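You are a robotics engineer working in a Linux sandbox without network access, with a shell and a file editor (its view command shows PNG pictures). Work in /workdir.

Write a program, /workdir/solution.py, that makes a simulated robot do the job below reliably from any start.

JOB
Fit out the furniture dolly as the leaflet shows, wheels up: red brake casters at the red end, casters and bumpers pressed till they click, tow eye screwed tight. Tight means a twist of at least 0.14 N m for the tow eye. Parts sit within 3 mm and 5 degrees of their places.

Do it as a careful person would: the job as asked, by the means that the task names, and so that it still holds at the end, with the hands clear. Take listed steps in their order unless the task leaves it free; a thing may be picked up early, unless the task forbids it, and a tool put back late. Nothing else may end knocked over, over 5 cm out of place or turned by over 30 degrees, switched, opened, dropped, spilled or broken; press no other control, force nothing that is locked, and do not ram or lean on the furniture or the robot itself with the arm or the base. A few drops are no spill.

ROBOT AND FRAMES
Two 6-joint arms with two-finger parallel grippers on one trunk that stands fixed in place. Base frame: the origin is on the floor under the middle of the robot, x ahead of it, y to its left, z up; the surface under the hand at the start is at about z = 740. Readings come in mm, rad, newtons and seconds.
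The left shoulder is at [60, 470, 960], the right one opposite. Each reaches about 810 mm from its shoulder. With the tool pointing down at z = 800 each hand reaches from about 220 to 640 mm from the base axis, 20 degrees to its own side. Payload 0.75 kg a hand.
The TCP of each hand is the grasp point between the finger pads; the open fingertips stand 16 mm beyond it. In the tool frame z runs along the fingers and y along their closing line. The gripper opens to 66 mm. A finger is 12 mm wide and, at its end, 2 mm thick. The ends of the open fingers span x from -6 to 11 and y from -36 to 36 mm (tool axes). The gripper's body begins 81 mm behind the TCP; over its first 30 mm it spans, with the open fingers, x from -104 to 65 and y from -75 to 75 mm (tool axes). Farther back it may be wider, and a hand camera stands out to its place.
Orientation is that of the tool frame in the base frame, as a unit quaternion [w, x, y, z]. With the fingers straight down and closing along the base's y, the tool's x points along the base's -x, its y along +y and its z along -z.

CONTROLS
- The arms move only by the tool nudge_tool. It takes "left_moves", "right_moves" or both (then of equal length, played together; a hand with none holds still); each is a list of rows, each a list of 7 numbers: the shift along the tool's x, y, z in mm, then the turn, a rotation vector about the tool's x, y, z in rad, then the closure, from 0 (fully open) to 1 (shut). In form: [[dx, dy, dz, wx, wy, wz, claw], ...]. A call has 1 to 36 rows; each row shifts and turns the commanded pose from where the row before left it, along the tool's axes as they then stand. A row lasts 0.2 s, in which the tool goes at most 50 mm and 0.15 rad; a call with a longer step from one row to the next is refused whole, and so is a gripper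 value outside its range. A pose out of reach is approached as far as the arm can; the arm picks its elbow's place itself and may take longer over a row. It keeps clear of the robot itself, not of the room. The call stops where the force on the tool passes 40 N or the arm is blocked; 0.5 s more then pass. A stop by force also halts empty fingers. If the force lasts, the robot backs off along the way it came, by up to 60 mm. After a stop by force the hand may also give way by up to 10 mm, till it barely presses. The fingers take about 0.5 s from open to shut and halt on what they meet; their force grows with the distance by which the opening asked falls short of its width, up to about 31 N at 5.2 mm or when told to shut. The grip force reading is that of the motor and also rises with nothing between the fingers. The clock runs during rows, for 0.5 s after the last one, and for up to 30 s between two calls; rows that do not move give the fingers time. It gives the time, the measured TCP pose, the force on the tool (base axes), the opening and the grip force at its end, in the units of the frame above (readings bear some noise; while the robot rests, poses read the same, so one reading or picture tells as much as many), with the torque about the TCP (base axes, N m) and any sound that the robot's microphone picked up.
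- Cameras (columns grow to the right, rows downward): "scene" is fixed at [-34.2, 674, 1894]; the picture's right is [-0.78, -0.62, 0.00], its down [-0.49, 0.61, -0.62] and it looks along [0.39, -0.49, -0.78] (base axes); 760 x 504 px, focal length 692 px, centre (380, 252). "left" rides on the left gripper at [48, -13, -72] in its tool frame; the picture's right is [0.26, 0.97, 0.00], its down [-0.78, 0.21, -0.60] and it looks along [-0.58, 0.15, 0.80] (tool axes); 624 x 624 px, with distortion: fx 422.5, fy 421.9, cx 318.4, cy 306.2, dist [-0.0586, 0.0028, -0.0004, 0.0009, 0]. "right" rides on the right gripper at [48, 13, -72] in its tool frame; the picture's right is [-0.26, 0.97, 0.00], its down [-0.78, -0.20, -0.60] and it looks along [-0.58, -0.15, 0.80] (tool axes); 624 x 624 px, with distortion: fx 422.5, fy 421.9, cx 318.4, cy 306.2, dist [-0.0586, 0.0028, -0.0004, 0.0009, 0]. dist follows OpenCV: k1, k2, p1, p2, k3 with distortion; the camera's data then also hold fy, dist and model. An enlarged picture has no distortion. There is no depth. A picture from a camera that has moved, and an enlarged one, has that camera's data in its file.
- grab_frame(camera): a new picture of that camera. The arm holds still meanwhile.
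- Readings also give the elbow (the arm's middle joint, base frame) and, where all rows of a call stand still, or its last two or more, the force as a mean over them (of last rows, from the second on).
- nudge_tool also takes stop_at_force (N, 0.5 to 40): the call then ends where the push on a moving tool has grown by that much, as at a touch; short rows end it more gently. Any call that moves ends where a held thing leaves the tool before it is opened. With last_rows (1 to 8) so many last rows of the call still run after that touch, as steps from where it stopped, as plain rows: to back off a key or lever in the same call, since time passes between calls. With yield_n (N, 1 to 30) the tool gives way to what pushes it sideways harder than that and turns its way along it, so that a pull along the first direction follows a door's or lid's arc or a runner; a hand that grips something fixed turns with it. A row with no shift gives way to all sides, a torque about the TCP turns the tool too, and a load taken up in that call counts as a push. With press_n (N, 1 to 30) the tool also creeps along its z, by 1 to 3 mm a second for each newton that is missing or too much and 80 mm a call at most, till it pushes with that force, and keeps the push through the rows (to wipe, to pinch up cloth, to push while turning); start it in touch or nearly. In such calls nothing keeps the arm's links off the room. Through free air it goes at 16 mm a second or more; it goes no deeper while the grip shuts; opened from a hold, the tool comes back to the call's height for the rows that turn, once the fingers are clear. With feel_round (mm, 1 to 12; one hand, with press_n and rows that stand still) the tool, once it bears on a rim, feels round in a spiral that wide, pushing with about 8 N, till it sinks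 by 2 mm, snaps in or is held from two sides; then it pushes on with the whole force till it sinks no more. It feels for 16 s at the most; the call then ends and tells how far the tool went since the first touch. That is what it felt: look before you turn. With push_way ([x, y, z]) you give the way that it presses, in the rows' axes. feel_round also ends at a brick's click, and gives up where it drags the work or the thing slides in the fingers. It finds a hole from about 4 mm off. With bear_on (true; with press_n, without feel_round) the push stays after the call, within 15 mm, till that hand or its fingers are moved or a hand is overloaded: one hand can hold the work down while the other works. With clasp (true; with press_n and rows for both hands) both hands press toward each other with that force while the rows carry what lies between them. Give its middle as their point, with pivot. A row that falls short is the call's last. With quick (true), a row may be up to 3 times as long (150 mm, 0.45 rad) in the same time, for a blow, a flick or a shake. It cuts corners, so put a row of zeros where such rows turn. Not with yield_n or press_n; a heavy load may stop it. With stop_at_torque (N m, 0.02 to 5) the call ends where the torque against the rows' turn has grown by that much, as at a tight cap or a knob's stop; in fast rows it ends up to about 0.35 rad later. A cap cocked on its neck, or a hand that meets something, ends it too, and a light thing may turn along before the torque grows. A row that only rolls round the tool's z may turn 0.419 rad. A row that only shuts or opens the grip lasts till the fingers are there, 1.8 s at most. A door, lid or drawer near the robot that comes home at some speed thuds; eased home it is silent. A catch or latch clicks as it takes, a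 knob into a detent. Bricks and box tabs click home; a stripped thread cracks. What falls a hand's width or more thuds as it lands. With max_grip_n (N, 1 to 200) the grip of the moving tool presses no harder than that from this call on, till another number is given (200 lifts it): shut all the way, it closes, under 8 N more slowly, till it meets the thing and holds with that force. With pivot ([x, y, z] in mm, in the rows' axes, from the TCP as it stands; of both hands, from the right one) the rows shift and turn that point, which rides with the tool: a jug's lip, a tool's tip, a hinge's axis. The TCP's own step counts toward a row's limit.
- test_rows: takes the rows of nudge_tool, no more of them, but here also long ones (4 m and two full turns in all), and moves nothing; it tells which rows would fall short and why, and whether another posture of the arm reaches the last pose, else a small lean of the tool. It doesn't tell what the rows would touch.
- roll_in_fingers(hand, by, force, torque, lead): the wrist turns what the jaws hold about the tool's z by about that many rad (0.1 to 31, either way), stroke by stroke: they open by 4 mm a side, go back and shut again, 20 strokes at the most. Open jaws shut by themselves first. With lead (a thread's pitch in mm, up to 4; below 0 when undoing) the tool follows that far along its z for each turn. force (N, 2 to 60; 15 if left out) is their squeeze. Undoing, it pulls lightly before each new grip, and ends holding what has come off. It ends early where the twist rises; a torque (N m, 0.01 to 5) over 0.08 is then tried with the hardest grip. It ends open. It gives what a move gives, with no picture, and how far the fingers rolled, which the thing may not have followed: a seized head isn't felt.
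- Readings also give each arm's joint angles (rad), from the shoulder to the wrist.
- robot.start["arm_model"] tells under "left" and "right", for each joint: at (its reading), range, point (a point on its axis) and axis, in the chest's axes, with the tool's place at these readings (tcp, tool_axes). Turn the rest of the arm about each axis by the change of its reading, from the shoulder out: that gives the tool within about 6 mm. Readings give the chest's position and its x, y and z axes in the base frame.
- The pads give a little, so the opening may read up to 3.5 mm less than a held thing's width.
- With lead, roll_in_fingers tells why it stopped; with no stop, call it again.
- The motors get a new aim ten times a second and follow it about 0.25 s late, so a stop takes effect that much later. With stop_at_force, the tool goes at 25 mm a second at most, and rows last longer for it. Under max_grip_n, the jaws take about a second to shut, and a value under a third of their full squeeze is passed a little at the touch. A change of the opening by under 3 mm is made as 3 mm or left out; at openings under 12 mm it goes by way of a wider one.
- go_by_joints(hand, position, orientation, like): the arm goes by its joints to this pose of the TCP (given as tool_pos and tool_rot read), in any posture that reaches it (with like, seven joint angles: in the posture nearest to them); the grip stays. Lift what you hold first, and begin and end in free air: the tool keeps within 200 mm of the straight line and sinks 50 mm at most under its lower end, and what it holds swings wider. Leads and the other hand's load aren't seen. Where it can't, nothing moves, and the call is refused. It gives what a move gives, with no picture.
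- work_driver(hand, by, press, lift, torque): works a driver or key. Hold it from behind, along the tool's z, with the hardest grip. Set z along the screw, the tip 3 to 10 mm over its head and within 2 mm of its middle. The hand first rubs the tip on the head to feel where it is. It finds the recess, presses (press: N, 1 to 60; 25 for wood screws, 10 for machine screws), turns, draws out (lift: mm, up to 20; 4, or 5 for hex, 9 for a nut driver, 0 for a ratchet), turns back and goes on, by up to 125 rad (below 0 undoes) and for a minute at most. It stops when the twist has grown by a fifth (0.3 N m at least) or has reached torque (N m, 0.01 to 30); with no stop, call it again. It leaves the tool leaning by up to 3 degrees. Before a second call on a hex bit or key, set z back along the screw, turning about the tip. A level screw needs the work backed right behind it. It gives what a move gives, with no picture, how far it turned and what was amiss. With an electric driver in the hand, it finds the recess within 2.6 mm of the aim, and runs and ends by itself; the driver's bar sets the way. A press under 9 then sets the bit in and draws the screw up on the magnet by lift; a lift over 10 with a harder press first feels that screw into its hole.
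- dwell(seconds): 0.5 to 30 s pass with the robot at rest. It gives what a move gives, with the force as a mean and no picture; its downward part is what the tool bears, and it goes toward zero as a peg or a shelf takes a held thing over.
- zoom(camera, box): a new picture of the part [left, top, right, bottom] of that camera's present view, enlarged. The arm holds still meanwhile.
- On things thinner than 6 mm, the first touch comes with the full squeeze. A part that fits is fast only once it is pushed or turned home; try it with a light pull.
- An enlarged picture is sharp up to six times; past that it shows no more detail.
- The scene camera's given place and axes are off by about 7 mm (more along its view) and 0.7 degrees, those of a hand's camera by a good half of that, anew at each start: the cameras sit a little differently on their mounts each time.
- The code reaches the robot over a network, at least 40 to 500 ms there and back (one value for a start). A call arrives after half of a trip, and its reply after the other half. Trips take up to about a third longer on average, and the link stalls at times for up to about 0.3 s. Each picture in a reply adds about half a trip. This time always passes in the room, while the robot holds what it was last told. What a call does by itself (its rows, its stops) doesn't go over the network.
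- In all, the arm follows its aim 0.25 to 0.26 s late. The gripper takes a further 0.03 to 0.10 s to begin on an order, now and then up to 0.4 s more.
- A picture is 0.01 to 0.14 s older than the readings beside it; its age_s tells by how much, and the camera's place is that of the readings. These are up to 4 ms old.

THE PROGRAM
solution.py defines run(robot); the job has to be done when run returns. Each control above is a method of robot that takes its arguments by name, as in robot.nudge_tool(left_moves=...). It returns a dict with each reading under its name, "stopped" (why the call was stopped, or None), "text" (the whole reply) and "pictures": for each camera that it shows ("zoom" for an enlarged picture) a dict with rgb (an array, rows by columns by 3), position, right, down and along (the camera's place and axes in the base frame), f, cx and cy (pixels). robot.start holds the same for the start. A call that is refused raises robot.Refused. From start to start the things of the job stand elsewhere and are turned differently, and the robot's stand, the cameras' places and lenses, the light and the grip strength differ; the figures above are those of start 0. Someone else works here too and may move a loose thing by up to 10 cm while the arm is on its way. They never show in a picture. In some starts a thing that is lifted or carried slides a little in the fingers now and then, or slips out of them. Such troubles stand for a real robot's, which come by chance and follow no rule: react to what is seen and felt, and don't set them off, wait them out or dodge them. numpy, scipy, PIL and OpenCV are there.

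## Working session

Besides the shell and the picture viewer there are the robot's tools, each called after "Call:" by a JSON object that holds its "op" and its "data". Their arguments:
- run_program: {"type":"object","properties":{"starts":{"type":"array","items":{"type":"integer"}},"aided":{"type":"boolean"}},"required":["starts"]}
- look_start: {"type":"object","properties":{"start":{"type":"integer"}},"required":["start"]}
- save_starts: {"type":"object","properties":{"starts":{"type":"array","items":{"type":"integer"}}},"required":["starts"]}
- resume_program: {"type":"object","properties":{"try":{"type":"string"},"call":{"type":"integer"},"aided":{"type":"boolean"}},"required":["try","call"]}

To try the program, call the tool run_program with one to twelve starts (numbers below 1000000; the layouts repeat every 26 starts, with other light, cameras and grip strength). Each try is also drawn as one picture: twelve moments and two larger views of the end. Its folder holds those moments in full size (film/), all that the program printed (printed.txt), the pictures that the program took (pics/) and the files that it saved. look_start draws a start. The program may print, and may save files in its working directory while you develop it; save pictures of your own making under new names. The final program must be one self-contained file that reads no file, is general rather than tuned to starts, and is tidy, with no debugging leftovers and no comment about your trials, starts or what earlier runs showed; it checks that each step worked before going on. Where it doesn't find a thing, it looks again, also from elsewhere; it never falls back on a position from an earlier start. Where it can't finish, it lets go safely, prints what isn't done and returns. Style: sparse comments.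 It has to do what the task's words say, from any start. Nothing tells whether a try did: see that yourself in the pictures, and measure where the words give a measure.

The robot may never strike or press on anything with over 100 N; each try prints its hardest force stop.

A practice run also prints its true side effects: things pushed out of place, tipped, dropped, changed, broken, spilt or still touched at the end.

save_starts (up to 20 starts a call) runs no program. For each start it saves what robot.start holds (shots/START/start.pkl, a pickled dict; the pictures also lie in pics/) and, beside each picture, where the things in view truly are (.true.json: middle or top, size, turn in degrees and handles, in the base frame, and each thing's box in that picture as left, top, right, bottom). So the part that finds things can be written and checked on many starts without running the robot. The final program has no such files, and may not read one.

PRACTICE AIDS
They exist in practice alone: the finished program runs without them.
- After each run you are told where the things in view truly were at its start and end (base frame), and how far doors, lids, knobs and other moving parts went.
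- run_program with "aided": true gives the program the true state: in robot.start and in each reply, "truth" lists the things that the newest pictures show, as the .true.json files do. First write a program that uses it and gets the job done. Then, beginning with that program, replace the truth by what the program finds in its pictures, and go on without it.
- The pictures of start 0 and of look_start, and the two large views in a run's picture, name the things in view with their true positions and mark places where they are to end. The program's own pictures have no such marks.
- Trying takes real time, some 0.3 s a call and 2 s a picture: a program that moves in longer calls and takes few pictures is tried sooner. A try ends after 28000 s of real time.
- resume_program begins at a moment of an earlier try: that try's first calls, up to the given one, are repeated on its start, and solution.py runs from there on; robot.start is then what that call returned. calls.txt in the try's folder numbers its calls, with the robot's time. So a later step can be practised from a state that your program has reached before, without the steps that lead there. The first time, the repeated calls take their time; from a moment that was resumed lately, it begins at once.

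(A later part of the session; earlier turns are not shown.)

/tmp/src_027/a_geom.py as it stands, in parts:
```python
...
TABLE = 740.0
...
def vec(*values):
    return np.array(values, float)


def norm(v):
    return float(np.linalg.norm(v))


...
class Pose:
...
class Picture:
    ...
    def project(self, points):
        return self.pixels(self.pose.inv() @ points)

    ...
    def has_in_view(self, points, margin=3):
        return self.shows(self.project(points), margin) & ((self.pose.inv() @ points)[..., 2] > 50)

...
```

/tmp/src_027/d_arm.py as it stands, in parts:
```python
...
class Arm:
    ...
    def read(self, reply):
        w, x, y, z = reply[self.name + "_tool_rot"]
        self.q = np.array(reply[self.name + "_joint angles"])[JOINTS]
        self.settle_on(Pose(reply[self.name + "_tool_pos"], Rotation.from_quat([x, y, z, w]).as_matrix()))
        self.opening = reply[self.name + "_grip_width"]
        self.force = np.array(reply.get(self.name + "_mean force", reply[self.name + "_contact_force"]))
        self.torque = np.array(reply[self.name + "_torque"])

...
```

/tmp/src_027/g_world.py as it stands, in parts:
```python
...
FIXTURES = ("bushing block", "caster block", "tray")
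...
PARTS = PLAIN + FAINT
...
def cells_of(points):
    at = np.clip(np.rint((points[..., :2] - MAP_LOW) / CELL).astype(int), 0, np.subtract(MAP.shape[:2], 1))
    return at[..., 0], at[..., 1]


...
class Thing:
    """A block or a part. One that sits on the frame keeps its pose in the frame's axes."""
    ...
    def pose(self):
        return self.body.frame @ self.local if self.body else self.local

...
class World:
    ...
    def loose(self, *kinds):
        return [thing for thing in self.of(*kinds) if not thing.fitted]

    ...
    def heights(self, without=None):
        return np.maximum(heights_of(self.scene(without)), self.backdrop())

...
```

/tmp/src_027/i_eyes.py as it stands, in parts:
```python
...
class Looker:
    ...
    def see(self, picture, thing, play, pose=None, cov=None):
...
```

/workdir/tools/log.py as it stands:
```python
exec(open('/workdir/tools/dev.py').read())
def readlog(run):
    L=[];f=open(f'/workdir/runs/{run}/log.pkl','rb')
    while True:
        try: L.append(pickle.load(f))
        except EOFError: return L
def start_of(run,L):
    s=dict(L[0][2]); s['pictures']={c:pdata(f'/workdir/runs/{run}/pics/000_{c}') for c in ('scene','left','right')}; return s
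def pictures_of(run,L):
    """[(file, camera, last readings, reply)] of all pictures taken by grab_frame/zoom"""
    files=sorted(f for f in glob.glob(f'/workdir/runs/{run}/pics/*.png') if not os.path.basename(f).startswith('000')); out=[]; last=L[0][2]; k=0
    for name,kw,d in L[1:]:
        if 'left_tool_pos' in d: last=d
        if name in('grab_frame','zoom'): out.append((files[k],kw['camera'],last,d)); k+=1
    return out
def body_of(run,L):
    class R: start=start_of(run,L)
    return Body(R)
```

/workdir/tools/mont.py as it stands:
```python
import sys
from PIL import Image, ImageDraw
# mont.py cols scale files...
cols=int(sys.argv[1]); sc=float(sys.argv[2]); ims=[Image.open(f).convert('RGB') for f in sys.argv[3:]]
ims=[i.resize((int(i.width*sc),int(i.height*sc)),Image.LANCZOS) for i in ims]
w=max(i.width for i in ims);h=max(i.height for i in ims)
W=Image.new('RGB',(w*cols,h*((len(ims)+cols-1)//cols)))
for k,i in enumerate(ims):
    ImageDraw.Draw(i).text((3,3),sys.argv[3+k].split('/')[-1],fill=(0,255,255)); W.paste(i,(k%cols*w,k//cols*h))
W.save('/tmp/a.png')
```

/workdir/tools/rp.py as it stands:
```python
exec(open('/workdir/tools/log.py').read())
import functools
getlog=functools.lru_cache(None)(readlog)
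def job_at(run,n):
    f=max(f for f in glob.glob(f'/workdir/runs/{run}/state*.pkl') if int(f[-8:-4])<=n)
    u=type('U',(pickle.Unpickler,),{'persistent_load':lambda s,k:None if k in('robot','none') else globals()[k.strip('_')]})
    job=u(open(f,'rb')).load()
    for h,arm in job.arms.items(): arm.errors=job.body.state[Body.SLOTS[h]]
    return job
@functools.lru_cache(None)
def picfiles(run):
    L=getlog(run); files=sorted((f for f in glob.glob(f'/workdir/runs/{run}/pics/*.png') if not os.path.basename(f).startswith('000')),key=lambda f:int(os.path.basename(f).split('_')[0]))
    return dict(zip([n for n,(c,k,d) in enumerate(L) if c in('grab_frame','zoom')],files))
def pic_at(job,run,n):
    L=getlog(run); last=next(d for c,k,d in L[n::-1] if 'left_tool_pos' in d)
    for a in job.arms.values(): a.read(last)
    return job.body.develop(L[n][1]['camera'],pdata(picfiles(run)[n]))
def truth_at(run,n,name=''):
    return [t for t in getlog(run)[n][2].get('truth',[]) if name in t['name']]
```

```bash
cd /workdir; cat > /tmp/d1.py <<'E'
exec(open('/workdir/tools/dev.py').read()); exec(open('/workdir/tools/rp.py').read())
import sys
def drawmap(job,name,extra=[]):
    w=job.world; H=w.heights()-TABLE
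    img=cv2.applyColorMap(np.clip(H*2.5,0,255).astype(np.uint8),cv2.COLORMAP_JET)
    img[w.clear&(H<1)]=(90,90,90)
    for p in extra: cv2.circle(img,tuple(int(v) for v in cells_of(np.array(p,float))[::-1]),5,(255,255,255),1)
    cv2.imwrite(name,cv2.resize(img[::-1,::-1],None,fx=1.6,fy=1.6,interpolation=cv2.INTER_NEAREST))
E
cat > /tmp/d2.py <<'E'
exec(open('/tmp/d1.py').read())
for run,n,p in (('028_start20',470,(678,233)),('028_start25',401,(650,42)),('028_start21',1089,(562,-93)),('028_start23',151,(610,377))):
    job=job_at(run,n); w=job.world
    print(run,[ (t.kind,t.pose.p.round()) for t in w.loose(*PARTS,*FIXTURES)], w.beyond[cells_of(vec(*p))], w.leeway)
    drawmap(job,f'/tmp/m{run[-2:]}.png',[p])
E
python3 /tmp/d2.py; python3 tools/mont.py 2 1 /tmp/m20.png /tmp/m25.png /tmp/m21.png /tmp/m23.png
```

```text
028_start20 [('bushing block', array([523., 215., 739.])), ('caster block', array([ 484., -308.,  740.])), ('tray', array([ 498., -480.,  732.])), ('brake caster', array([ 520., -270.,  774.])), ('brake caster', array([ 526., -339.,  774.])), ('plain caster', array([ 440., -277.,  775.])), ('plain caster', array([ 465., -408.,  764.]))] 57.0 70
028_start25 [('bushing block', array([515., 276., 739.])), ('caster block', array([ 479., -261.,  739.])), ('tray', array([ 520., -420.,  744.])), ('bushing', array([652.,  40., 768.])), ('brake caster', array([ 525., -284.,  774.])), ('brake caster', array([ 509., -215.,  771.])), ('plain caster', array([ 427., -238.,  777.])), ('plain caster', array([ 467., -340.,  772.]))] 0.0 70
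028_start21 [('bushing block', array([536., 328., 740.])), ('caster block', array([ 539., -193.,  736.])), ('tray', array([ 528., -373.,  747.])), ('brake caster', array([ 581., -107.,  759.]))] 0.0 70
028_start23 [('bushing block', array([544., 381., 738.])), ('tray', array([ 475., -321.,  725.])), ('caster block', array([ 474., -139.,  739.])), ('bushing', array([294., 241., 766.])), ('brake caster', array([ 513., -103.,  772.])), ('bushing', array([329., 444., 767.])), ('bushing', array([340., 161., 768.])), ('brake caster', array([ 590., -160.,  756.])), ('plain caster', array([ 431., -104.,  774.])), ('plain caster', array([ 435., -173.,  772.])), ('eye', array([623., 381., 774.])), ('bushing', array([546., 455., 768.]))] 0.0 70
```

View /tmp/a.png

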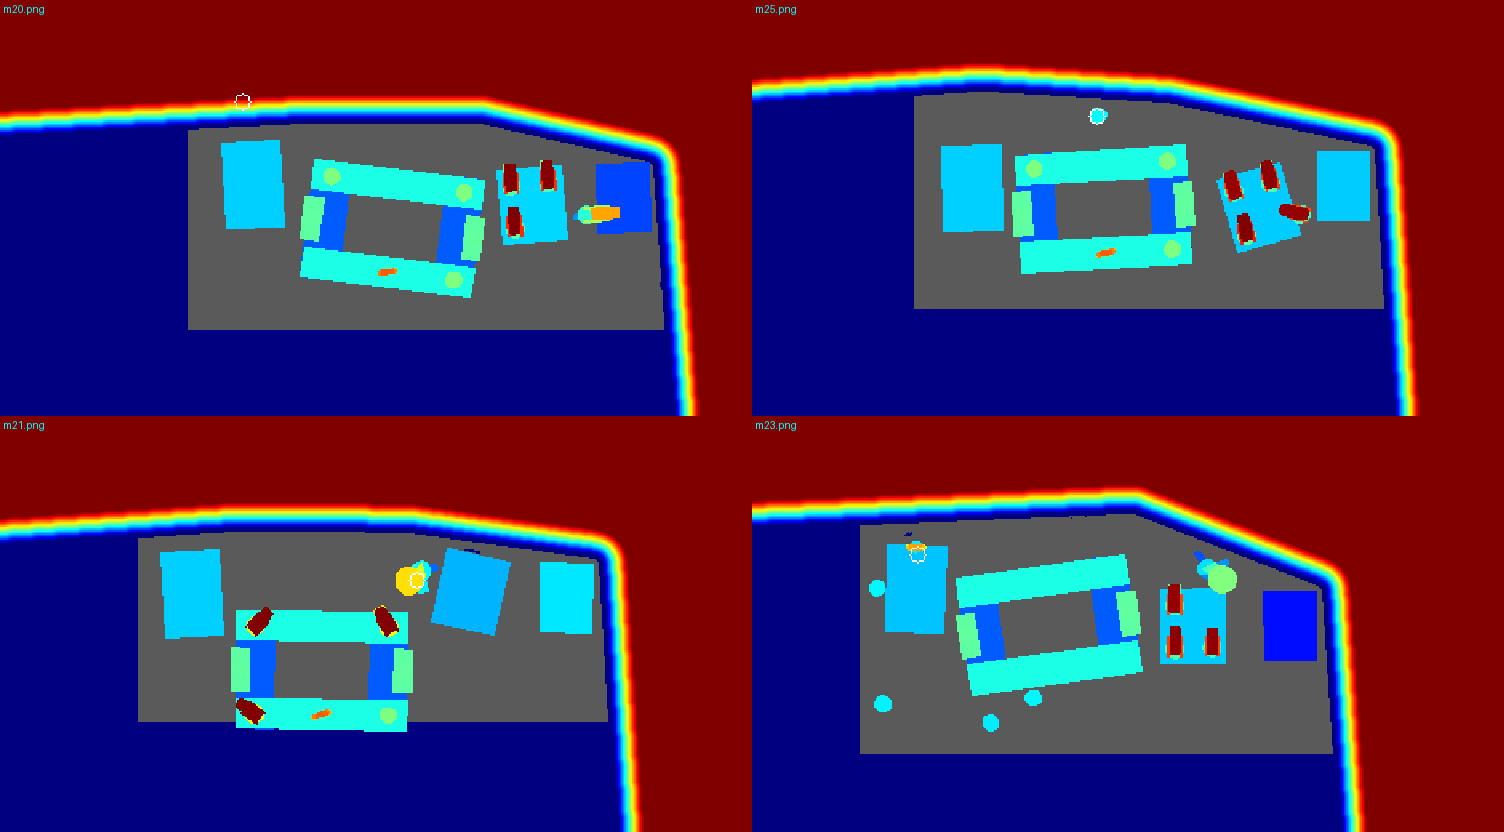

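```bash
cd /workdir; cat > /tmp/d3.py <<'E'
exec(open('/tmp/d1.py').read())
run='028_start20'; job=job_at(run,101); w=job.world
P=vec(678,233,768); crops=[]
for n in picfiles(run):
    if n>100 and n<469: continue
    pic=pic_at(job,run,n)
    if pic.has_in_view(P,0):
        px=pic.project(P[None])[0]; fit=job.see(pic,Thing('bushing',Pose(P)),14)
        print(n,pic.camera,px.round(),round(norm(P-pic.pose.p)),'%.2f/%d'%(fit.score,fit.count),fit.pose.p.round())
        img=np.clip(pic.rgb,0,255).astype(np.uint8); img=cv2.copyMakeBorder(img,90,90,90,90,0); x,y=px.astype(int)+90
        c=img[y-90:y+90,x-90:x+90,::-1].copy(); cv2.putText(c,str(n),(2,14),0,.5,(0,255,0)); crops.append(c)
while len(crops)%7: crops.append(0*crops[0])
cv2.imwrite('/tmp/a.png',np.vstack([np.hstack(crops[k:k+7]) for k in range(0,len(crops),7)]))
E
python3 /tmp/d3.py; cat src/f_search.py
```

```text
7 left [108. 505.] 445 0.67/34 [686. 233. 770.]
9 left [396. 389.] 363 0.47/25 [686. 232. 769.]
15 left [579. 191.] 397 0.53/29 [685. 231. 769.]
19 left [415. 350.] 465 0.45/16 [682. 233. 769.]
21 left [154. 420.] 488 0.55/19 [683. 230. 770.]
49 left [402. 297.] 278 0.50/30 [684. 231. 769.]
51 left [323. 239.] 256 0.45/29 [685. 232. 769.]
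58 right [444. 543.] 552 0.96/33 [683. 231. 769.]
60 right [495. 414.] 481 0.89/31 [684. 230. 770.]
64 right [553. 546.] 642 0.87/26 [682. 231. 770.]
71 left [314. 538.] 499 0.31/10 [683. 230. 770.]
73 left [360. 454.] 374 0.45/20 [684. 231. 769.]
85 left [167. 519.] 487 0.35/12 [684. 231. 771.]
87 left [179. 428.] 359 0.29/14 [684. 231. 770.]
89 left [205. 287.] 262 0.59/40 [685. 233. 769.]
91 left [131. 501.] 536 0.20/6 [684. 233. 770.]
93 left [ 67. 457.] 414 0.32/13 [685. 238. 769.]
481 left [208. 294.] 262 0.57/38 [685. 233. 769.]
483 left [399. 512.] 501 0.20/6 [684. 231. 769.]
485 left [419. 449.] 366 0.47/22 [684. 231. 770.]
489 left [132. 503.] 537 0.33/11 [683. 232. 770.]
491 left [ 64. 459.] 413 0.22/10 [686. 240. 769.]
528 left [209. 291.] 261 0.39/27 [685. 233. 770.]
530 left [396. 514.] 503 0.30/9 [683. 231. 770.]
532 left [420. 445.] 367 0.39/18 [684. 231. 770.]
536 left [132. 505.] 536 0.37/12 [682. 233. 770.]


# ---------------------------------------------------------------- finding things in a picture

def resting(kind, down):
    """The pose in which a thing rests on a level with this direction of its own pointing down."""
    R = swing(unit(down), -EZ) if unit(down)[2] < 0.999 else turn(EX * math.pi)
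    corners = np.concatenate([solid.corners for solid in SHAPES[kind]]) @ R.T
    return Pose(-EZ * corners[:, 2].min(), R)


class Looks:
    """How a kind of thing is sought: the colour and size of its telling patch, and the ways it may rest."""

    def __init__(self, kind, paint, patch, size, period, step, downs, propped=()):
        self.paint, self.patch, self.size = PAINT_INDEX[paint], vec(*patch), size
        self.stances, self.propped = ([resting(kind, down) for down in ways] for ways in (downs, propped))
        self.period, self.step = period * DEG, step * DEG
        self.corners = np.concatenate([solid.corners for solid in SHAPES[kind]])

    def yaws(self, stance):
        period = self.period if abs(stance.R[2, 2]) > 0.99 else 2 * math.pi
        return np.arange(0, period - 1e-6, self.step)

    def leans(self, pose):
        return bool(self.propped) and all(pose.R[2] @ stance.R[2] < math.cos(12 * DEG) for stance in self.stances)


CASTERS = ("brake caster", "plain caster")
CASTER_DOWNS = [-EZ, (0, 1, 0.045), (0, -1, 0.045)]
CASTER_LEANS = [turn(EZ * way * DEG) @ vec(math.sin(tilt * DEG), 0, -math.cos(tilt * DEG))
                for tilt, ways in ((33, (-90, -35, 0, 35, 90)), (62, (-100, -60, -20, 20, 60, 100))) for way in ways]
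LOOKS = {"frame": Looks("frame", "wood", (0, 0, RAIL_TOP), 260, 360, 6, [-EZ]),
         "bushing block": Looks("bushing block", "block", (0, 0, BLOCK_TOP), 110, 360, 10, [-EZ]),
         "caster block": Looks("caster block", "block", (0, 0, BLOCK_TOP), 110, 180, 10, [-EZ]),
         "tray": Looks("tray", "tray", (0, 0, 28), 100, 180, 15, [-EZ]),
         "brake caster": Looks("brake caster", "red", AXLE, 36, 360, 20, CASTER_DOWNS, CASTER_LEANS),
         "plain caster": Looks("plain caster", "steel", (9, 0, 30), 40, 360, 15, CASTER_DOWNS, CASTER_LEANS),
         "bumper": Looks("bumper", "black", (0, 0, 13), 40, 180, 15, [-EZ, EZ, EX, EY]),
         "bushing": Looks("bushing", "white", (0, 0, 5), 22, 20, 20, [-EZ, (1, 0, -0.2), EZ]),
         "eye": Looks("eye", "steel", (0, 0, 15), 30, 180, 15, [(0, 1, 0.17)])}
TONE_SPREAD = np.array([{"table": (0.2, 0.03, 0.03), "red": (0.25, 0.17, 0.05), "yellow": (0.15, 0.07, 0.13),
                         "hole": (0.45, 0.1, 0.12), "bore": (0.55, 0.04, 0.04), "void": (0.5, 0.07, 0.05),
                         "steel": (0.6, 0.08, 0.07), "brass": (0.3, 0.1, 0.1), "hub": (0.3, 0.04, 0.035),
                         "grey": (0.17, 0.022, 0.022), "tray": (0.3, 0.025, 0.025)}.get(name, (0.19, 0.04, 0.04)) for name in PAINT])


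def look_alikes(kind, pose):
    """A pose, and the other in which the thing has much the same outline."""
    if kind in CASTERS and tilt_of(pose.R) > 60 * DEG:
        return [pose, pose @ Pose().turned(turn(unit(AXLE - 10 * EZ) * math.pi), AXLE)]
    flips = {"bushing block": [Pose(R=turn(EZ * math.pi))], "bumper": [Pose(EZ * 25.8, turn(EY * math.pi))]}
    return [pose] + [pose @ flip for flip in flips.get(kind, ())]


def tones(rgb):
    light = rgb.mean(-1, keepdims=True) + 10
    return np.concatenate([np.log(light / 150), -np.diff(rgb, axis=-1) / light], -1)


def pixel_grid(low, high, step):
    return np.stack(np.meshgrid(np.arange(low[0], high[0], step), np.arange(low[1], high[1], step)), -1)


def gleam(picture, pose, play):
    """Shift the eye by up to `play` mm to where the picture shows its lights and darks best; gives the match and the pose."""
    def detail(image):
        return np.clip(cv2.GaussianBlur(image, (0, 0), 0.7) - cv2.GaussianBlur(image, (0, 0), 3), -0.25, 0.25).astype(np.float32)

    centre = pose @ LOOKS["eye"].patch
    scale = picture.f[0] / max(norm(centre - picture.pose.p), 60)
    outline, step = picture.project(pose @ LOOKS["eye"].corners), max(scale, 0.8)
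    low, high, reach = outline.min(0) - 3 * step, outline.max(0) + 4 * step, math.ceil(play * scale / step)
    wide = pixel_grid(low - reach * step, high + reach * step, step)
    rays = unit(picture.rays(wide[reach:-reach, reach:-reach])) @ picture.pose.R.T
    depth, _, normal = cast([(SHAPES["eye"], pose)], picture.pose.p, rays.reshape(-1, 3))
    body = np.isfinite(depth).reshape(rays.shape[:2])
    model = body * np.interp(rebound(rays, normal.reshape(rays.shape)), (-0.2, 0.8), (-0.4, 0.4))
    seen = detail(np.log(picture.colours(wide, 0.7 if step < 2 else 1.2)[..., 2] + 30)) * picture.shows(wide)
    near = ndimage.binary_dilation(body, iterations=2).astype(np.float32)
    match = cv2.matchTemplate(seen, detail(model) * near, cv2.TM_CCORR)
    match /= np.sqrt(np.abs(cv2.matchTemplate(seen * seen + 4e-4, near, cv2.TM_CCORR)) * np.sum(detail(model) ** 2 * near) + 1e-6)
    shift = (np.array(np.unravel_index(match.argmax(), match.shape)[::-1]) - reach) * step
    return match.max(), pose.moved(picture.on_level(picture.project(centre) + shift, centre[2]) - centre)


def find_eye(picture, guesses, play, others, cov=None):
    match, pose = max((gleam(picture, guess, play) for guess in guesses), key=lambda find: find[0])
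    fit = refine(picture, SHAPES["eye"], pose, spread((1.2, 1.2, 1), 2, 5) if cov is None else cov, others, reaches=(5, 4, 3, 2.5))
    return Fit(fit.pose, fit.information, match + fit.score / 3, fit.count / max(fit.score, 0.1))


class Evidence:
    """A picture set against the things already known; what they leave unexplained speaks for a new one."""
    STEP = 2

    def __init__(self, picture, known, even=True):
        self.picture, self.known = picture, known
        self.pixels = pixel_grid((0, 0), picture.size, self.STEP)
        rays = unit(picture.rays(self.pixels)) @ picture.pose.R.T
        depth, paint, normal = (a.reshape(rays.shape[:2] + a.shape[1:]) for a in cast(known, picture.pose.p, rays.reshape(-1, 3)))
        self.usable = picture.shows(self.pixels, 1) & (rays[..., 2] < -0.1)
        self.bare = np.isinf(depth) & self.usable
        self.depth = ndimage.maximum_filter(depth, 3)
        rgb, ground = picture.colours(self.pixels), picture.on_level(self.pixels, TABLE)
        plain = self.bare & (np.ptp(rgb, axis=2) < 0.15 * rgb.mean(2)) & (rgb.mean(2) > 70)
        plain &= (np.abs(ground[..., 0] - 480) < 170) & (np.abs(ground[..., 1]) < 400)
        self.light = np.median(rgb[plain], 0) / 140 if plain.sum() > 500 else np.ones(3)
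        self.tones = tones(rgb / self.light)
        if even:
            table = self.bare & (np.abs(self.tones[..., 1:]).max(2) < 0.07) & (np.abs(self.tones[..., 0] + 0.15) < 0.45)
            weight, level = (ndimage.gaussian_filter(a.astype(np.float32), 18) for a in (table, table * self.tones[..., 0]))
            self.tones[..., 0] -= level / (weight + 0.05)
        self.unexplained = np.minimum(self.misfit(paint, normal), 5.5)
        for shift in ((2, 0), (-2, 0), (0, 2), (0, -2)):
            near = self.misfit(np.roll(paint, shift, (0, 1)), np.roll(normal, shift, (0, 1)))
            self.unexplained = np.minimum(self.unexplained, near + 1)

    def misfit(self, paint, normal, at=np.s_[:]):
        width = TONE_SPREAD[paint]
        miss = (self.tones[at] - tones(np.minimum(shaded(paint, normal), 250 / self.light))) / width
        miss[..., 0] *= np.where((miss[..., 0] > 0) & (paint == PAINT_INDEX["table"]), 1.7, 1)
        return np.sum(miss * miss, -1) / 2 + np.where(paint == PAINT_INDEX["steel"], 2.0, 0.5 * (paint != PAINT_INDEX["table"]))

    def gain(self, paint, normal, at=np.s_[:]):
        return np.clip((self.unexplained[at] - np.minimum(self.misfit(paint, normal, at), 6.2)) / 3, -1, 1) * self.usable[at]

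    def explain(self, kind, pose):
        self.usable &= ~outline_mask(self.picture, [(SHAPES[kind], pose)], 1)[::self.STEP, ::self.STEP]

    def seeds(self, looks, inside, count):
        points = self.picture.on_level(self.pixels, TABLE + 25)
        allowed = inside(points) & self.usable
        if not allowed.any():
            return []
        scale = self.picture.f[0] / np.median(np.linalg.norm(points[allowed] - self.picture.pose.p, axis=1))
        size = max(3, int(looks.size * scale / self.STEP))
        gain = np.maximum(self.gain(looks.paint, EZ), 0)
        if looks.paint in SHINY:           # steel takes any tone: all that stands out from the bare table may be it
            gain = np.clip(self.unexplained / 4 - 0.25, 0, 1) * self.usable * (0.35 + 0.65 * ndimage.binary_erosion(self.bare, iterations=3))
        patch = ndimage.gaussian_filter(gain, size / 3.5) * allowed
        familiar, usable = (ndimage.uniform_filter(a.astype(np.float32), size + int(110 * scale / self.STEP))
                            for a in ((self.unexplained < 4) & self.usable, self.usable))
        patch *= np.clip(familiar / (usable + 0.01) * 3 - 0.5, 0, 1) if looks.size < 200 else 1
        peaks = np.flatnonzero((patch == ndimage.maximum_filter(patch, size)) & (patch > 0.12))
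        return self.pixels.reshape(-1, 2)[peaks[np.argsort(-patch.flat[peaks])][:count]]

    def match(self, kind, pose, play):
        """Shift a thing by up to `play` mm to where its colours explain the most; gives the merit and the pose."""
        picture, looks = self.picture, LOOKS[kind]
        outline = picture.project(pose @ looks.corners)
        low, high = outline.min(0), outline.max(0)
        step = max(math.sqrt(np.prod(high - low)) / (36 if kind == "frame" else 20), 1)
        pixels = pixel_grid(low - 2 * step, high + 2.5 * step, step)
        depth, paint, normal = cast([(SHAPES[kind], pose)], picture.pose.p, unit(picture.rays(pixels.reshape(-1, 2))) @ picture.pose.R.T)
        body = np.isfinite(depth).reshape(pixels.shape[:2])
        rim = (ndimage.binary_dilation(body, iterations=2) & ~body).ravel()
        body, pixels = body.ravel(), pixels.reshape(-1, 2)
        anchor = pose @ looks.patch
        scale = picture.f[0] / norm(anchor - picture.pose.p)
        if body.sum() < 20:
            return -1.0, pose

        def cells(chosen, shifts):
            at = np.rint((pixels[chosen] + shifts[:, None]) / self.STEP).astype(int)
            return np.clip(at[..., 1], 0, self.bare.shape[0] - 1), np.clip(at[..., 0], 0, self.bare.shape[1] - 1)

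        shift = np.zeros(2)
        for reach in (play * scale, play * scale / 3.5):
            shifts = shift + pixel_grid((-3, -3), (4, 4), 1).reshape(-1, 2) * reach / 3
            at = cells(body, shifts)
            merit = (self.gain(paint[body], normal[body], at) * (self.depth[at] > depth[body] - 8)).sum(1)
            merit -= np.maximum(self.gain(looks.paint, EZ, cells(rim, shifts)), 0).sum(1)
            shift = shifts[merit.argmax()]
        area = (step / scale) ** 2
        return merit.max() * area, pose.moved(picture.on_level(picture.project(anchor) + shift, anchor[2]) - anchor)

    def trace(self, kind, pose, play):
        """The same by a thing's edges, for a grey one whose place is known."""
        picture, anchor = self.picture, pose @ LOOKS[kind].patch
        sight = anchor - picture.pose.p
        for score, R in slide(picture, SHAPES[kind], pose, play * picture.f[0] / norm(sight), self.known, points=70):
            return score, pose.moved(picture.on_level(picture.project(picture.pose.p + R @ sight), anchor[2]) - anchor)
        return -1.0, pose

    def best_of(self, kind, guesses, play):
        if kind == "eye":
            fits = [find_eye(self.picture, guesses, play, self.known)]
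        else:
            place = self.trace if kind == "plain caster" and play < 10 else self.match
            ranked, fits = sorted((place(kind, guess, play) for guess in guesses), key=lambda match: -match[0]), []
            for k, (merit, pose) in enumerate(ranked):
                alike = sum(np.allclose(pose.R[2], other.R[2], atol=0.1) for _, other in ranked[:k])
                if merit > max(0.75 * ranked[0][0], 0) and alike < 2 + (k < 3):
                    leans = LOOKS[kind].leans(pose)
                    for _ in range(1 + leans):
                        cov = about(spread((8, 8, 3), 12), -pose.R @ LOOKS[kind].patch) if leans else spread((8, 8, 1.5), 1, 10)
                        fit = refine(self.picture, SHAPES[kind], pose, cov, self.known)
                        pose = fit.pose
                    fits.append(fit)
        for fit in fits:
            fit.merit = self.match(kind, fit.pose, 1.5)[0]
            fit.rank = math.sqrt(max(fit.merit, 0)) * fit.score ** 2
        return max(fits, key=lambda fit: fit.rank, default=Fit(guesses[0]))

    def search(self, kind, inside, count, holes=(), level=lambda point: TABLE, propped=False):
        picture, looks = self.picture, LOOKS[kind]
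        fits = [self.best_of(kind, [Pose(hole, turn(EZ * yaw)) for yaw in looks.yaws(Pose())], 5)
                for hole in holes if picture.shows(picture.project(hole), 12)]
        for seed in self.seeds(looks, inside, count):
            for support in {TABLE, float(level(picture.on_level(seed, TABLE + RAIL_TOP + 12)))}:
                guesses = []
                for stance in looks.propped if propped else looks.stances[kind in CASTERS and support > TABLE:]:
                    spot = picture.on_level(seed, support + (stance @ looks.patch)[2])
                    guesses += [Pose(spot, turn(EZ * yaw) @ stance.R) @ Pose(-looks.patch) for yaw in looks.yaws(stance)]
                fit = self.best_of(kind, guesses, 0.25 * looks.size + 15)
                fits += [fit] * bool(abs(level(fit.pose.p) - support) < 20)
        return [fit for fit in fits if fit.rank > 0 and inside(fit.pose.p)]
```

View /tmp/a.png

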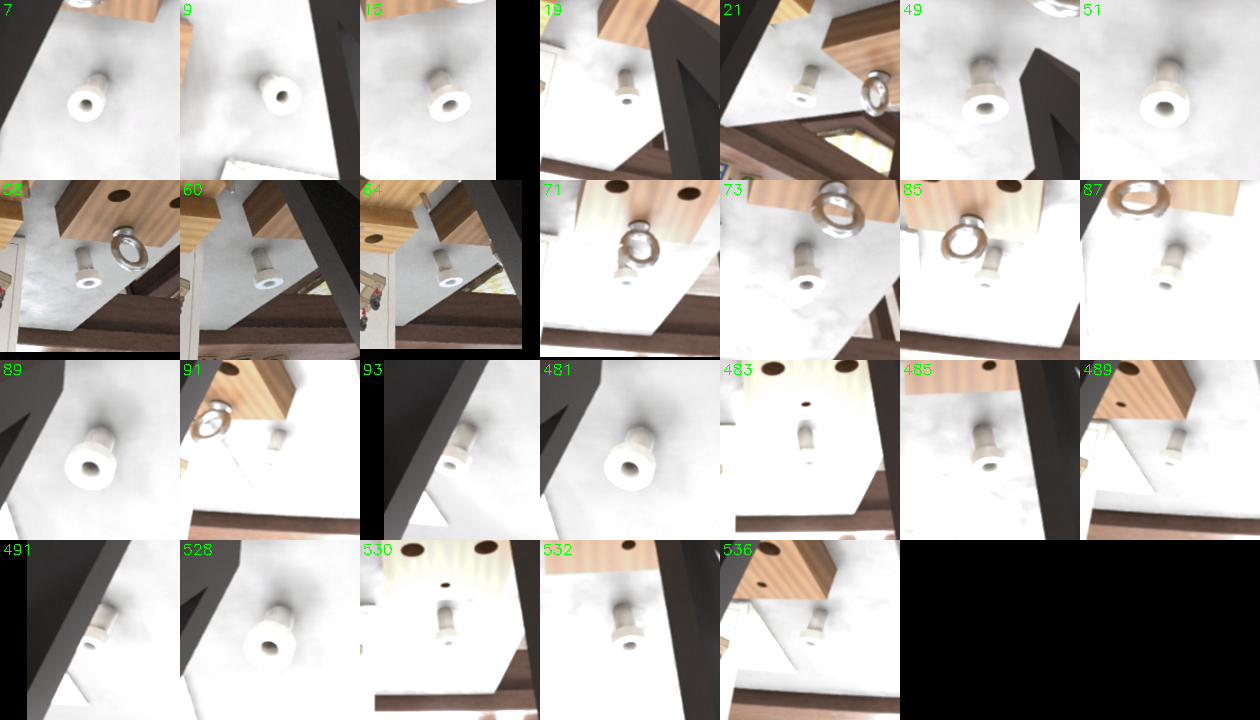

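```bash
cd /workdir; cat src/b_model.py; grep -n "def develop" -A28 src/e_body.py; grep -n "class Picture" -A70 src/a_geom.py
```

```text
# ---------------------------------------------------------------- shapes

PAINT = {"table": (140, 140, 140), "wood": (206, 167, 121), "red": (185, 73, 71), "hole": (39, 26, 15),
         "white": (238, 236, 232), "black": (58, 58, 61), "void": (14, 14, 14), "yellow": (229, 193, 67),
         "grey": (115, 117, 122), "hub": (68, 67, 69), "block": (146, 114, 91), "screw": (195, 196, 199),
         "steel": (140, 133, 127), "brass": (180, 150, 70), "bore": (103, 99, 94), "finger": (26, 26, 28),
         "tray": (93, 95, 100)}
PAINT_INDEX = {name: i for i, name in enumerate(PAINT)}
COLOURS = np.array(list(PAINT.values()), float)
DARK = [PAINT_INDEX[name] for name in ("hole", "black", "void", "finger", "hub")]
SHINY = [PAINT_INDEX[name] for name in ("steel", "brass")]


def rebound(rays, normal):
    """How steeply rays rise once a mirror has turned them."""
    return rays[..., 2] - 2 * np.sum(rays * normal, -1) * normal[..., 2]


def shaded(paint, normal):
    return COLOURS[paint] * (0.6 + 0.4 * np.clip(normal[..., 2:], 0, 1))


class Solid:
    def __init__(self, points, paint, used=True):
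        points = np.asarray(points, float)
        hull = ConvexHull(points)
        self.paint, self.used = PAINT_INDEX[paint], used
        self.corners = points[hull.vertices]
        self.planes = hull.equations[np.unique(hull.equations.round(5), axis=0, return_index=True)[1]]
        self.centre = (points.min(0) + points.max(0)) / 2
        self.radius = np.linalg.norm(points - self.centre, axis=1).max() + 0.1
        face, corner = np.nonzero(hull.neighbors > np.arange(len(hull.neighbors))[:, None])
        sides = np.stack([hull.equations[face], hull.equations[hull.neighbors[face, corner]]], 1)
        ends = np.stack([points[hull.simplices[face, (corner + k) % 3]] for k in (1, 2)], 1)
        bend = np.sum(sides[:, 0, :3] * sides[:, 1, :3], 1)
        real = bend < 0.99995
        self.sides, self.ends, self.sharp = sides[real], ends[real], bend[real] < 0.5

    def outline(self, eye):
        front = self.sides[..., :3] @ eye + self.sides[..., 3] > 0
        return self.ends[(front[:, 0] != front[:, 1]) | (front[:, 0] & self.sharp)]

    def hit(self, eye, rays):
        """Distance along each unit ray, infinite for a miss, and the normal met."""
        slope = rays @ self.planes[:, :3].T
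        slope[np.abs(slope) < 1e-9] = 1e-9
        at = -(self.planes[:, :3] @ eye + self.planes[:, 3]) / slope
        entry = np.where(slope < 0, at, -np.inf)
        first = entry.max(1)
        met = (first < np.where(slope > 0, at, np.inf).min(1)) & (first > 0)
        return np.where(met, first, np.inf), self.planes[entry.argmax(1), :3]

    def distance(self, points):
        return (points @ self.planes[:, :3].T + self.planes[:, 3]).max(-1)


def box(xs, ys, zs, paint, used=True):
    return Solid(list(itertools.product(xs, ys, zs)), paint, used)


def lathe(profile, paint, at=(0, 0, 0), axis=EZ, sides=32, used=True):
    angles = np.arange(sides) * 2 * math.pi / sides
    grow = 2 / (1 + math.cos(math.pi / sides))
    points = [(r * grow * math.cos(a), r * grow * math.sin(a), z) for r, z in profile for a in angles]
    return Solid(Pose(at, swing(EZ, axis)) @ points, paint, used)


def disc(radius, paint, at, axis=EZ, thick=0.06, used=True):
    return lathe([(radius, 0), (radius, thick)], paint, at, axis, 24, used)


def cast(scene, eye, rays):
    """What the rays meet first among (solids, pose) pairs: distance, paint and normal."""
    reach, paint = np.full(len(rays), np.inf), np.zeros(len(rays), int)
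    normal = np.tile(EZ, (len(rays), 1))
    for solids, pose in scene:
        local_eye, local_rays = pose.inv() @ eye, rays @ pose.R
        offsets = np.array([solid.centre for solid in solids]) - local_eye
        near = (offsets @ local_rays.T) ** 2 > (np.sum(offsets ** 2, 1) - [solid.radius ** 2 for solid in solids])[:, None]
        for k in np.flatnonzero(near.any(1)):
            tried = np.flatnonzero(near[k])
            distance, met = solids[k].hit(local_eye, local_rays[tried])
            nearer = distance < reach[tried]
            won = tried[nearer]
            reach[won], paint[won], normal[won] = distance[nearer], solids[k].paint, met[nearer] @ pose.R.T
    return reach, paint, normal


# ---------------------------------------------------------------- fitting a shape to a picture

class Edges:
    """Points on the visible edges of a shape, with the change of colour expected across each."""

    def __init__(self, picture, solids, pose, others=(), spacing=5.0, backdrop="table", margin=0):
        to_camera = picture.pose.inv() @ pose
        ends = np.concatenate([s.outline(to_camera.inv().p) for s in solids if s.used])
        length = np.linalg.norm(ends[:, 1] - ends[:, 0], axis=1)
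        which = np.repeat(np.arange(len(ends)), np.ceil(length / 0.5).astype(int))
        share = (np.arange(len(which)) - np.searchsorted(which, which) + 0.5) / np.bincount(which)[which]
        way = unit(ends[which, 1] - ends[which, 0])
        points = ends[which, 0] + way * (share * length[which])[:, None]
        seen = to_camera @ points
        pixels = picture.pixels(seen)
        along = picture.pixels(to_camera @ (points + 0.5 * way)) - pixels
        run = np.cumsum(np.minimum(np.linalg.norm(along, axis=1), spacing))
        keep = (np.diff(np.floor(run / spacing), prepend=0) > 0) & (seen[:, 2] > 15)
        keep &= np.all(np.abs(seen[:, :2]) < 1.2 * seen[:, 2:], 1)
        keep &= np.all((pixels > -margin) & (pixels < picture.size + margin), 1)
        points, seen, pixels = points[keep], seen[keep], pixels[keep]
        across = unit(along[keep])[:, ::-1] * (1, -1)

        rays = [unit(seen)] + [unit(picture.rays(pixels + side * 1.3 * across)) for side in (1, -1)]
        rays = np.array(rays) @ picture.pose.R.T
        reach, paint, normal = cast([(solids, pose), *others], picture.pose.p, rays.reshape(-1, 3))
        reach, paint, normal = reach.reshape(3, -1), paint.reshape(3, -1)[1:], normal.reshape(3, -1, 3)[1:]
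        beyond = np.isinf(reach[1:])
        paint[beyond] = PAINT_INDEX[backdrop or "table"]
        colour, shiny, dark = shaded(paint, normal), np.isin(paint, SHINY), np.isin(paint, DARK).any(0)
        # Steel that faces down or sideways mirrors what lies behind it, a little darker.
        mirrors = shiny & (rebound(rays[1:], normal) < -0.3)
        colour = np.where((mirrors & ~dark)[..., None], 0.75 * colour[::-1], colour)
        hue = unit(colour[0]) - unit(colour[1])
        by_hue = (np.linalg.norm(hue, axis=1) > 0.1) & ~dark
        step = colour[0] - colour[1]
        probe = np.where(by_hue[:, None], unit(hue), np.sign(step.sum(1, keepdims=True) + 1e-6) * unit(np.ones(3)))
        contrast = np.sum(probe * step, 1) / (colour.mean((0, 2)) + 15)
        loose = (shiny & ~mirrors).any(0) & ~by_hue & ~dark
        loose |= (paint == PAINT_INDEX["white"]).any(0) & ~by_hue & (contrast < 0.2)
        if backdrop is None:
            loose |= beyond.any(0) & ~dark
        loose &= paint[0] != paint[1]
        keep = (reach[0] > np.linalg.norm(seen, axis=1) - 0.4) & (loose | (contrast > 0.1)) & ~shiny.all(0)
        if not np.isin(PAINT_INDEX["finger"], [s.paint for s in solids]):
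            keep &= (paint != PAINT_INDEX["finger"]).all(0)
        self.points, self.pixels, self.across = points[keep], pixels[keep], across[keep]
        self.probe, self.loose = probe[keep], loose[keep]
        self.contrast = np.where(loose, 0.4, np.clip(contrast, 0.15, 1.0))[keep]
        self.weight = np.where(loose, 0.4, np.where(paint[0] == paint[1], 0.4, 1.0))[keep]

    def response(self, picture, pixels, sigma, pick=slice(None)):
        """How well the picture shows each edge at these pixels (edges by places by 2); 1 is as expected."""
        reach = self.across[pick, None] * (0.6 + 0.9 * sigma)
        ahead, behind = picture.colours(pixels + reach, sigma), picture.colours(pixels - reach, sigma)
        change = ahead - behind
        value = np.where(self.loose[pick, None], np.linalg.norm(change, axis=2), np.sum(change * self.probe[pick, None], 2))
        light = ndimage.uniform_filter1d((ahead + behind).mean(2) / 2, 5, axis=1, mode="nearest") + 15
        return value / light / (0.6 * self.contrast[pick, None]) * picture.shows(pixels)


def spread(shift, tilt, spin=None, axes=None):
    """Covariance of a pose's error: a shift in mm and a turn in degrees."""
    angles = np.broadcast_to(tilt, 3) if spin is None else (tilt, tilt, spin)
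    cov = np.diag(np.r_[np.broadcast_to(shift, 3), np.array(angles) * DEG] ** 2)
    both = np.kron(np.eye(2), np.eye(3) if axes is None else axes)
    return both @ cov @ both.T


def skew(v):
    return np.cross(np.eye(3), v)


def about(cov, lever):
    """The same covariance told at a point that lies `lever` from the first."""
    move = np.eye(6)
    move[:3, 3:] = -skew(lever)
    return move @ cov @ move.T


def gap(pose, base):
    return np.r_[pose.p - base.p, rotvec(pose.R @ base.R.T)]


def stepped(pose, delta):
    return Pose(pose.p + delta[:3], turn(delta[3:]) @ pose.R)


class Fit:
    def __init__(self, pose, information=None, score=0.0, count=0):
        self.pose, self.score, self.count = pose, score, count
        self.merit = self.rank = 0.0
        self.information = np.zeros((6, 6)) if information is None else information


def pixel_slopes(picture, edges, pose):
    arms = edges.points @ pose.R.T
    moves = [np.tile(e, (len(arms), 1)) for e in np.eye(3)] + [np.cross(e, arms) for e in np.eye(3)]
    here = picture.project(arms + pose.p)
    steps = [0.05] * 3 + [0.0005] * 3
    return here, np.stack([np.sum((picture.project(arms + pose.p + m * s) - here) * edges.across, 1) / s
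                           for m, s in zip(moves, steps)], 1)


def slide(picture, solids, pose, radius, others=(), backdrop="table", best=1, points=260):
    """Turns of the line of sight, up to `radius` pixels, that lay the shape best on the picture."""
    edges = Edges(picture, solids, pose, others, 4.0, backdrop, margin=radius / 2)
    if len(edges.points) < 8:
        return []
    pick = slice(None, None, max(1, len(edges.points) // points))
    pitch = 2.0 if radius <= 24 else 3.0 if radius <= 70 else 4.0
    steps = np.arange(-math.ceil(radius / pitch), math.ceil(radius / pitch) + 1) * pitch
    shifts = np.stack(np.meshgrid(steps, steps), -1).reshape(-1, 2)
    value = np.clip(edges.response(picture, edges.pixels[pick, None] + shifts, pitch * 0.8, pick), -0.3, 0.8)
    score = (edges.weight[pick] @ value / edges.weight[pick].sum()).reshape(len(steps), -1)
    peaks = np.flatnonzero(score == ndimage.maximum_filter(score, 5))
    middle, found = edges.pixels.mean(0), []
    for i in peaks[np.argsort(-score.flat[peaks])][:best]:
        sight = unit(picture.rays(np.array([middle, middle + shifts[i]]))) @ picture.pose.R.T
        found.append((score.flat[i], swing(*sight)))
    return found


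def refine(picture, solids, pose, cov, others=(), backdrop="table", prior=None, reaches=(9, 6, 4, 3, 2.5)):
    """Least squares on the edges' offsets, held to the prior pose by its covariance."""
    prior, stiffness = prior or pose, np.linalg.inv(cov)
    fit, edges = Fit(pose), None
    for level, reach in enumerate(reaches):
        if level % 2 == 0:
            edges = Edges(picture, solids, pose, others, 4.0, backdrop)
            if len(edges.points) < 8:
                return Fit(pose)
        here, slopes = pixel_slopes(picture, edges, pose)
        offsets = np.linspace(-reach, reach, 2 * int(2 * reach) + 1)
        value = edges.response(picture, here[:, None] + offsets[:, None] * edges.across[:, None], 1.2 if reach > 4 else 0.7)
        peak = (value[:, 1:-1] >= value[:, :-2]) & (value[:, 1:-1] > value[:, 2:])
        merit = peak * np.minimum(value[:, 1:-1], 0.8 + 0.2 * value[:, 1:-1]) * np.exp(-0.7 * (offsets[1:-1] / reach) ** 2)
        at, rows = merit.argmax(1) + 1, np.arange(len(here))
        left, top, right = value[rows, at - 1], value[rows, at], value[rows, at + 1]
        offset = offsets[at] + (offsets[1] - offsets[0]) * 0.5 * np.clip((right - left) / (2 * top - left - right + 1e-9), -1, 1)
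        strength = np.clip((top - 0.15) / 0.4, 0, 1) * (merit.max(1) > 0) * edges.weight
        delta, lag = np.zeros(6), gap(pose, prior)
        for scale in (0.6 * reach, 0.4 * reach, 0.3 * reach, 0.3 * reach):
            weight = strength / (1 + ((offset - slopes @ delta) / scale) ** 2) ** 2
            information = slopes.T @ (slopes * weight[:, None]) / 1.5 ** 2
            delta = np.linalg.solve(information + stiffness, slopes.T @ (weight * offset) / 1.5 ** 2 - stiffness @ lag)
        pose = stepped(pose, delta)
        good = strength * (np.abs(offset - slopes @ delta) < 1.5)
        in_view = edges.weight * picture.shows(here)
        fit = Fit(pose, information, good.sum() / max(in_view.sum(), 8), good.sum())
    return fit


def locate(picture, solids, guesses, cov, radius, others=(), backdrop="table", tries=2):
    """The best fit of a shape near any of the guessed poses; one far from its guess has to be the better for it."""
    starts = [(score, guess, R) for guess in guesses
              for score, R in slide(picture, solids, guess, radius, others, backdrop, tries)]
    starts.sort(key=lambda start: -start[0])
    fits = {Fit(guesses[0]): 0.0}
    for score, guess, R in starts[:tries]:
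        if score > 0.6 * starts[0][0]:
            moved = Pose(guess.turned(R, picture.pose.p).p, guess.R)
            eased = cov + spread(norm(moved.p - guess.p) / 2, 0)
            fit = refine(picture, solids, moved, eased, others, backdrop, guess)
            fits[fit] = min(0.006 * gap(fit.pose, guess) @ np.linalg.solve(cov, gap(fit.pose, guess)), 0.12)
    return max(fits, key=lambda fit: (fit.score - fits[fit]) * min(fit.count, 40))
149:    def develop(self, camera, data):
150-        picture = Picture(data)
151-        picture.camera = camera
152-        burnt = np.clip((picture.rgb - 245) / 8, 0, 1) * np.clip((picture.rgb.min(2, keepdims=True) - 170) / 30, 0, 1)
153-        picture.rgb *= self.gains[camera]
154-        picture.rgb += burnt * (picture.rgb.max(2, keepdims=True) - picture.rgb)      # highlights stay white
155-        if camera != "scene":
156-            picture.q, picture.opening = self.arms[camera].q, self.arms[camera].opening
157-        picture.postures = {name: (arm.q, arm.opening) for name, arm in self.arms.items()}
158-        self.aim(picture)
159-        return picture
160-
161-    def aim(self, picture):
162-        picture.pose = self.camera_pose(picture, self.state)
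163-        if picture.camera != "scene":
164-            picture.tool = picture.pose @ self.arms[picture.camera].mount().inv()
165-            hand = finger_shapes(picture.opening) + carriage_shapes(picture.opening + 10)
166-            picture.hidden = outline_mask(picture, [(hand, picture.tool)], 4)
167-        else:
168-            picture.hidden = np.zeros_like(picture.hidden)
169-        for name, (q, opening) in picture.postures.items():
170-            if name != picture.camera:
171-                picture.hidden |= outline_mask(picture, self.arms[name].shapes(q, opening), 3)
172-
173-    def photo(self, camera, box=None):
174-        if box is None:
175-            return self.develop(camera, self.call("grab_frame", camera=camera)["pictures"][camera])
176-        return self.develop(camera, self.call("zoom", camera=camera, box=[int(v) for v in box])["pictures"]["zoom"])
177-
97:class Picture:
98-    def __init__(self, data):
99-        self.rgb = np.asarray(data["rgb"])[..., :3].astype(np.float32)
100-        u, _, v = np.linalg.svd(np.array([data["right"], data["down"], data["along"]], float).T)
101-        self.given = Pose(data["position"], u @ v)
102-        self.pose = self.given
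103-        self.f = vec(data["f"], data.get("fy", data["f"]))
104-        self.centre = vec(data["cx"], data["cy"]) - 0.5
105-        self.dist = np.array(data.get("dist", np.zeros(5)), float)
106-        self.size = vec(self.rgb.shape[1], self.rgb.shape[0])
107-        self.hidden = np.zeros(self.rgb.shape[:2], bool)
108-
109-    def pixels(self, points):
110-        depth = np.maximum(points[..., 2], 1.0)
111-        x, y = np.clip(points[..., 0] / depth, -2, 2), np.clip(points[..., 1] / depth, -2, 2)
112-        r = np.minimum(x * x + y * y, 2.5)
113-        k1, k2, p1, p2, k3 = self.dist
114-        gain = 1 + r * (k1 + r * (k2 + r * k3))
115-        xy = np.stack([x * gain + 2 * p1 * x * y + p2 * (r + 2 * x * x),
116-                       y * gain + 2 * p2 * x * y + p1 * (r + 2 * y * y)], -1)
117-        return xy * self.f + self.centre
118-
119-    def project(self, points):
120-        return self.pixels(self.pose.inv() @ points)
121-
122-    def rays(self, pixels):
123-        want = np.asarray(pixels, float)
124-        ray = np.concatenate([(want - self.centre) / self.f, np.ones(want.shape[:-1] + (1,))], -1)
125-        for _ in range(4 if self.dist.any() else 0):
126-            ray[..., :2] += (want - self.pixels(ray)) / self.f
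127-        return ray
128-
129-    def on_level(self, pixels, z):
130-        ray = self.rays(pixels) @ self.pose.R.T
131-        return self.pose.p + ray * ((z - self.pose.p[2]) / np.minimum(ray[..., 2:], -1e-3))
132-
133-    def shows(self, pixels, margin=3):
134-        inside = np.all((pixels >= margin) & (pixels <= self.size - 1 - margin), -1)
135-        at = np.clip(np.rint(pixels), 0, self.size - 1).astype(int)
136-        return inside & ~self.hidden[at[..., 1], at[..., 0]]
137-
138-    def has_in_view(self, points, margin=3):
139-        return self.shows(self.project(points), margin) & ((self.pose.inv() @ points)[..., 2] > 50)
140-
141-    @functools.lru_cache(12)
142-    def blurred(self, sigma):
143-        return cv2.GaussianBlur(self.rgb, (0, 0), sigma)
144-
145-    def colours(self, pixels, sigma=0.7):
146-        return sample(self.blurred(sigma), pixels)
147-
148-
149-def sample(image, pixels):
150-    at = np.asarray(pixels, np.float32)
151-    count = at.size // 2
152-    grid = np.zeros((-(-max(count, 1) // 512) * 512, 2), np.float32)
153-    grid[:count] = at.reshape(-1, 2)
154-    out = cv2.remap(image, grid.reshape(-1, 512, 2), None, cv2.INTER_LINEAR, borderMode=cv2.BORDER_REPLICATE)
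155-    return out.reshape((-1,) + image.shape[2:])[:count].reshape(at.shape[:-1] + image.shape[2:])
```

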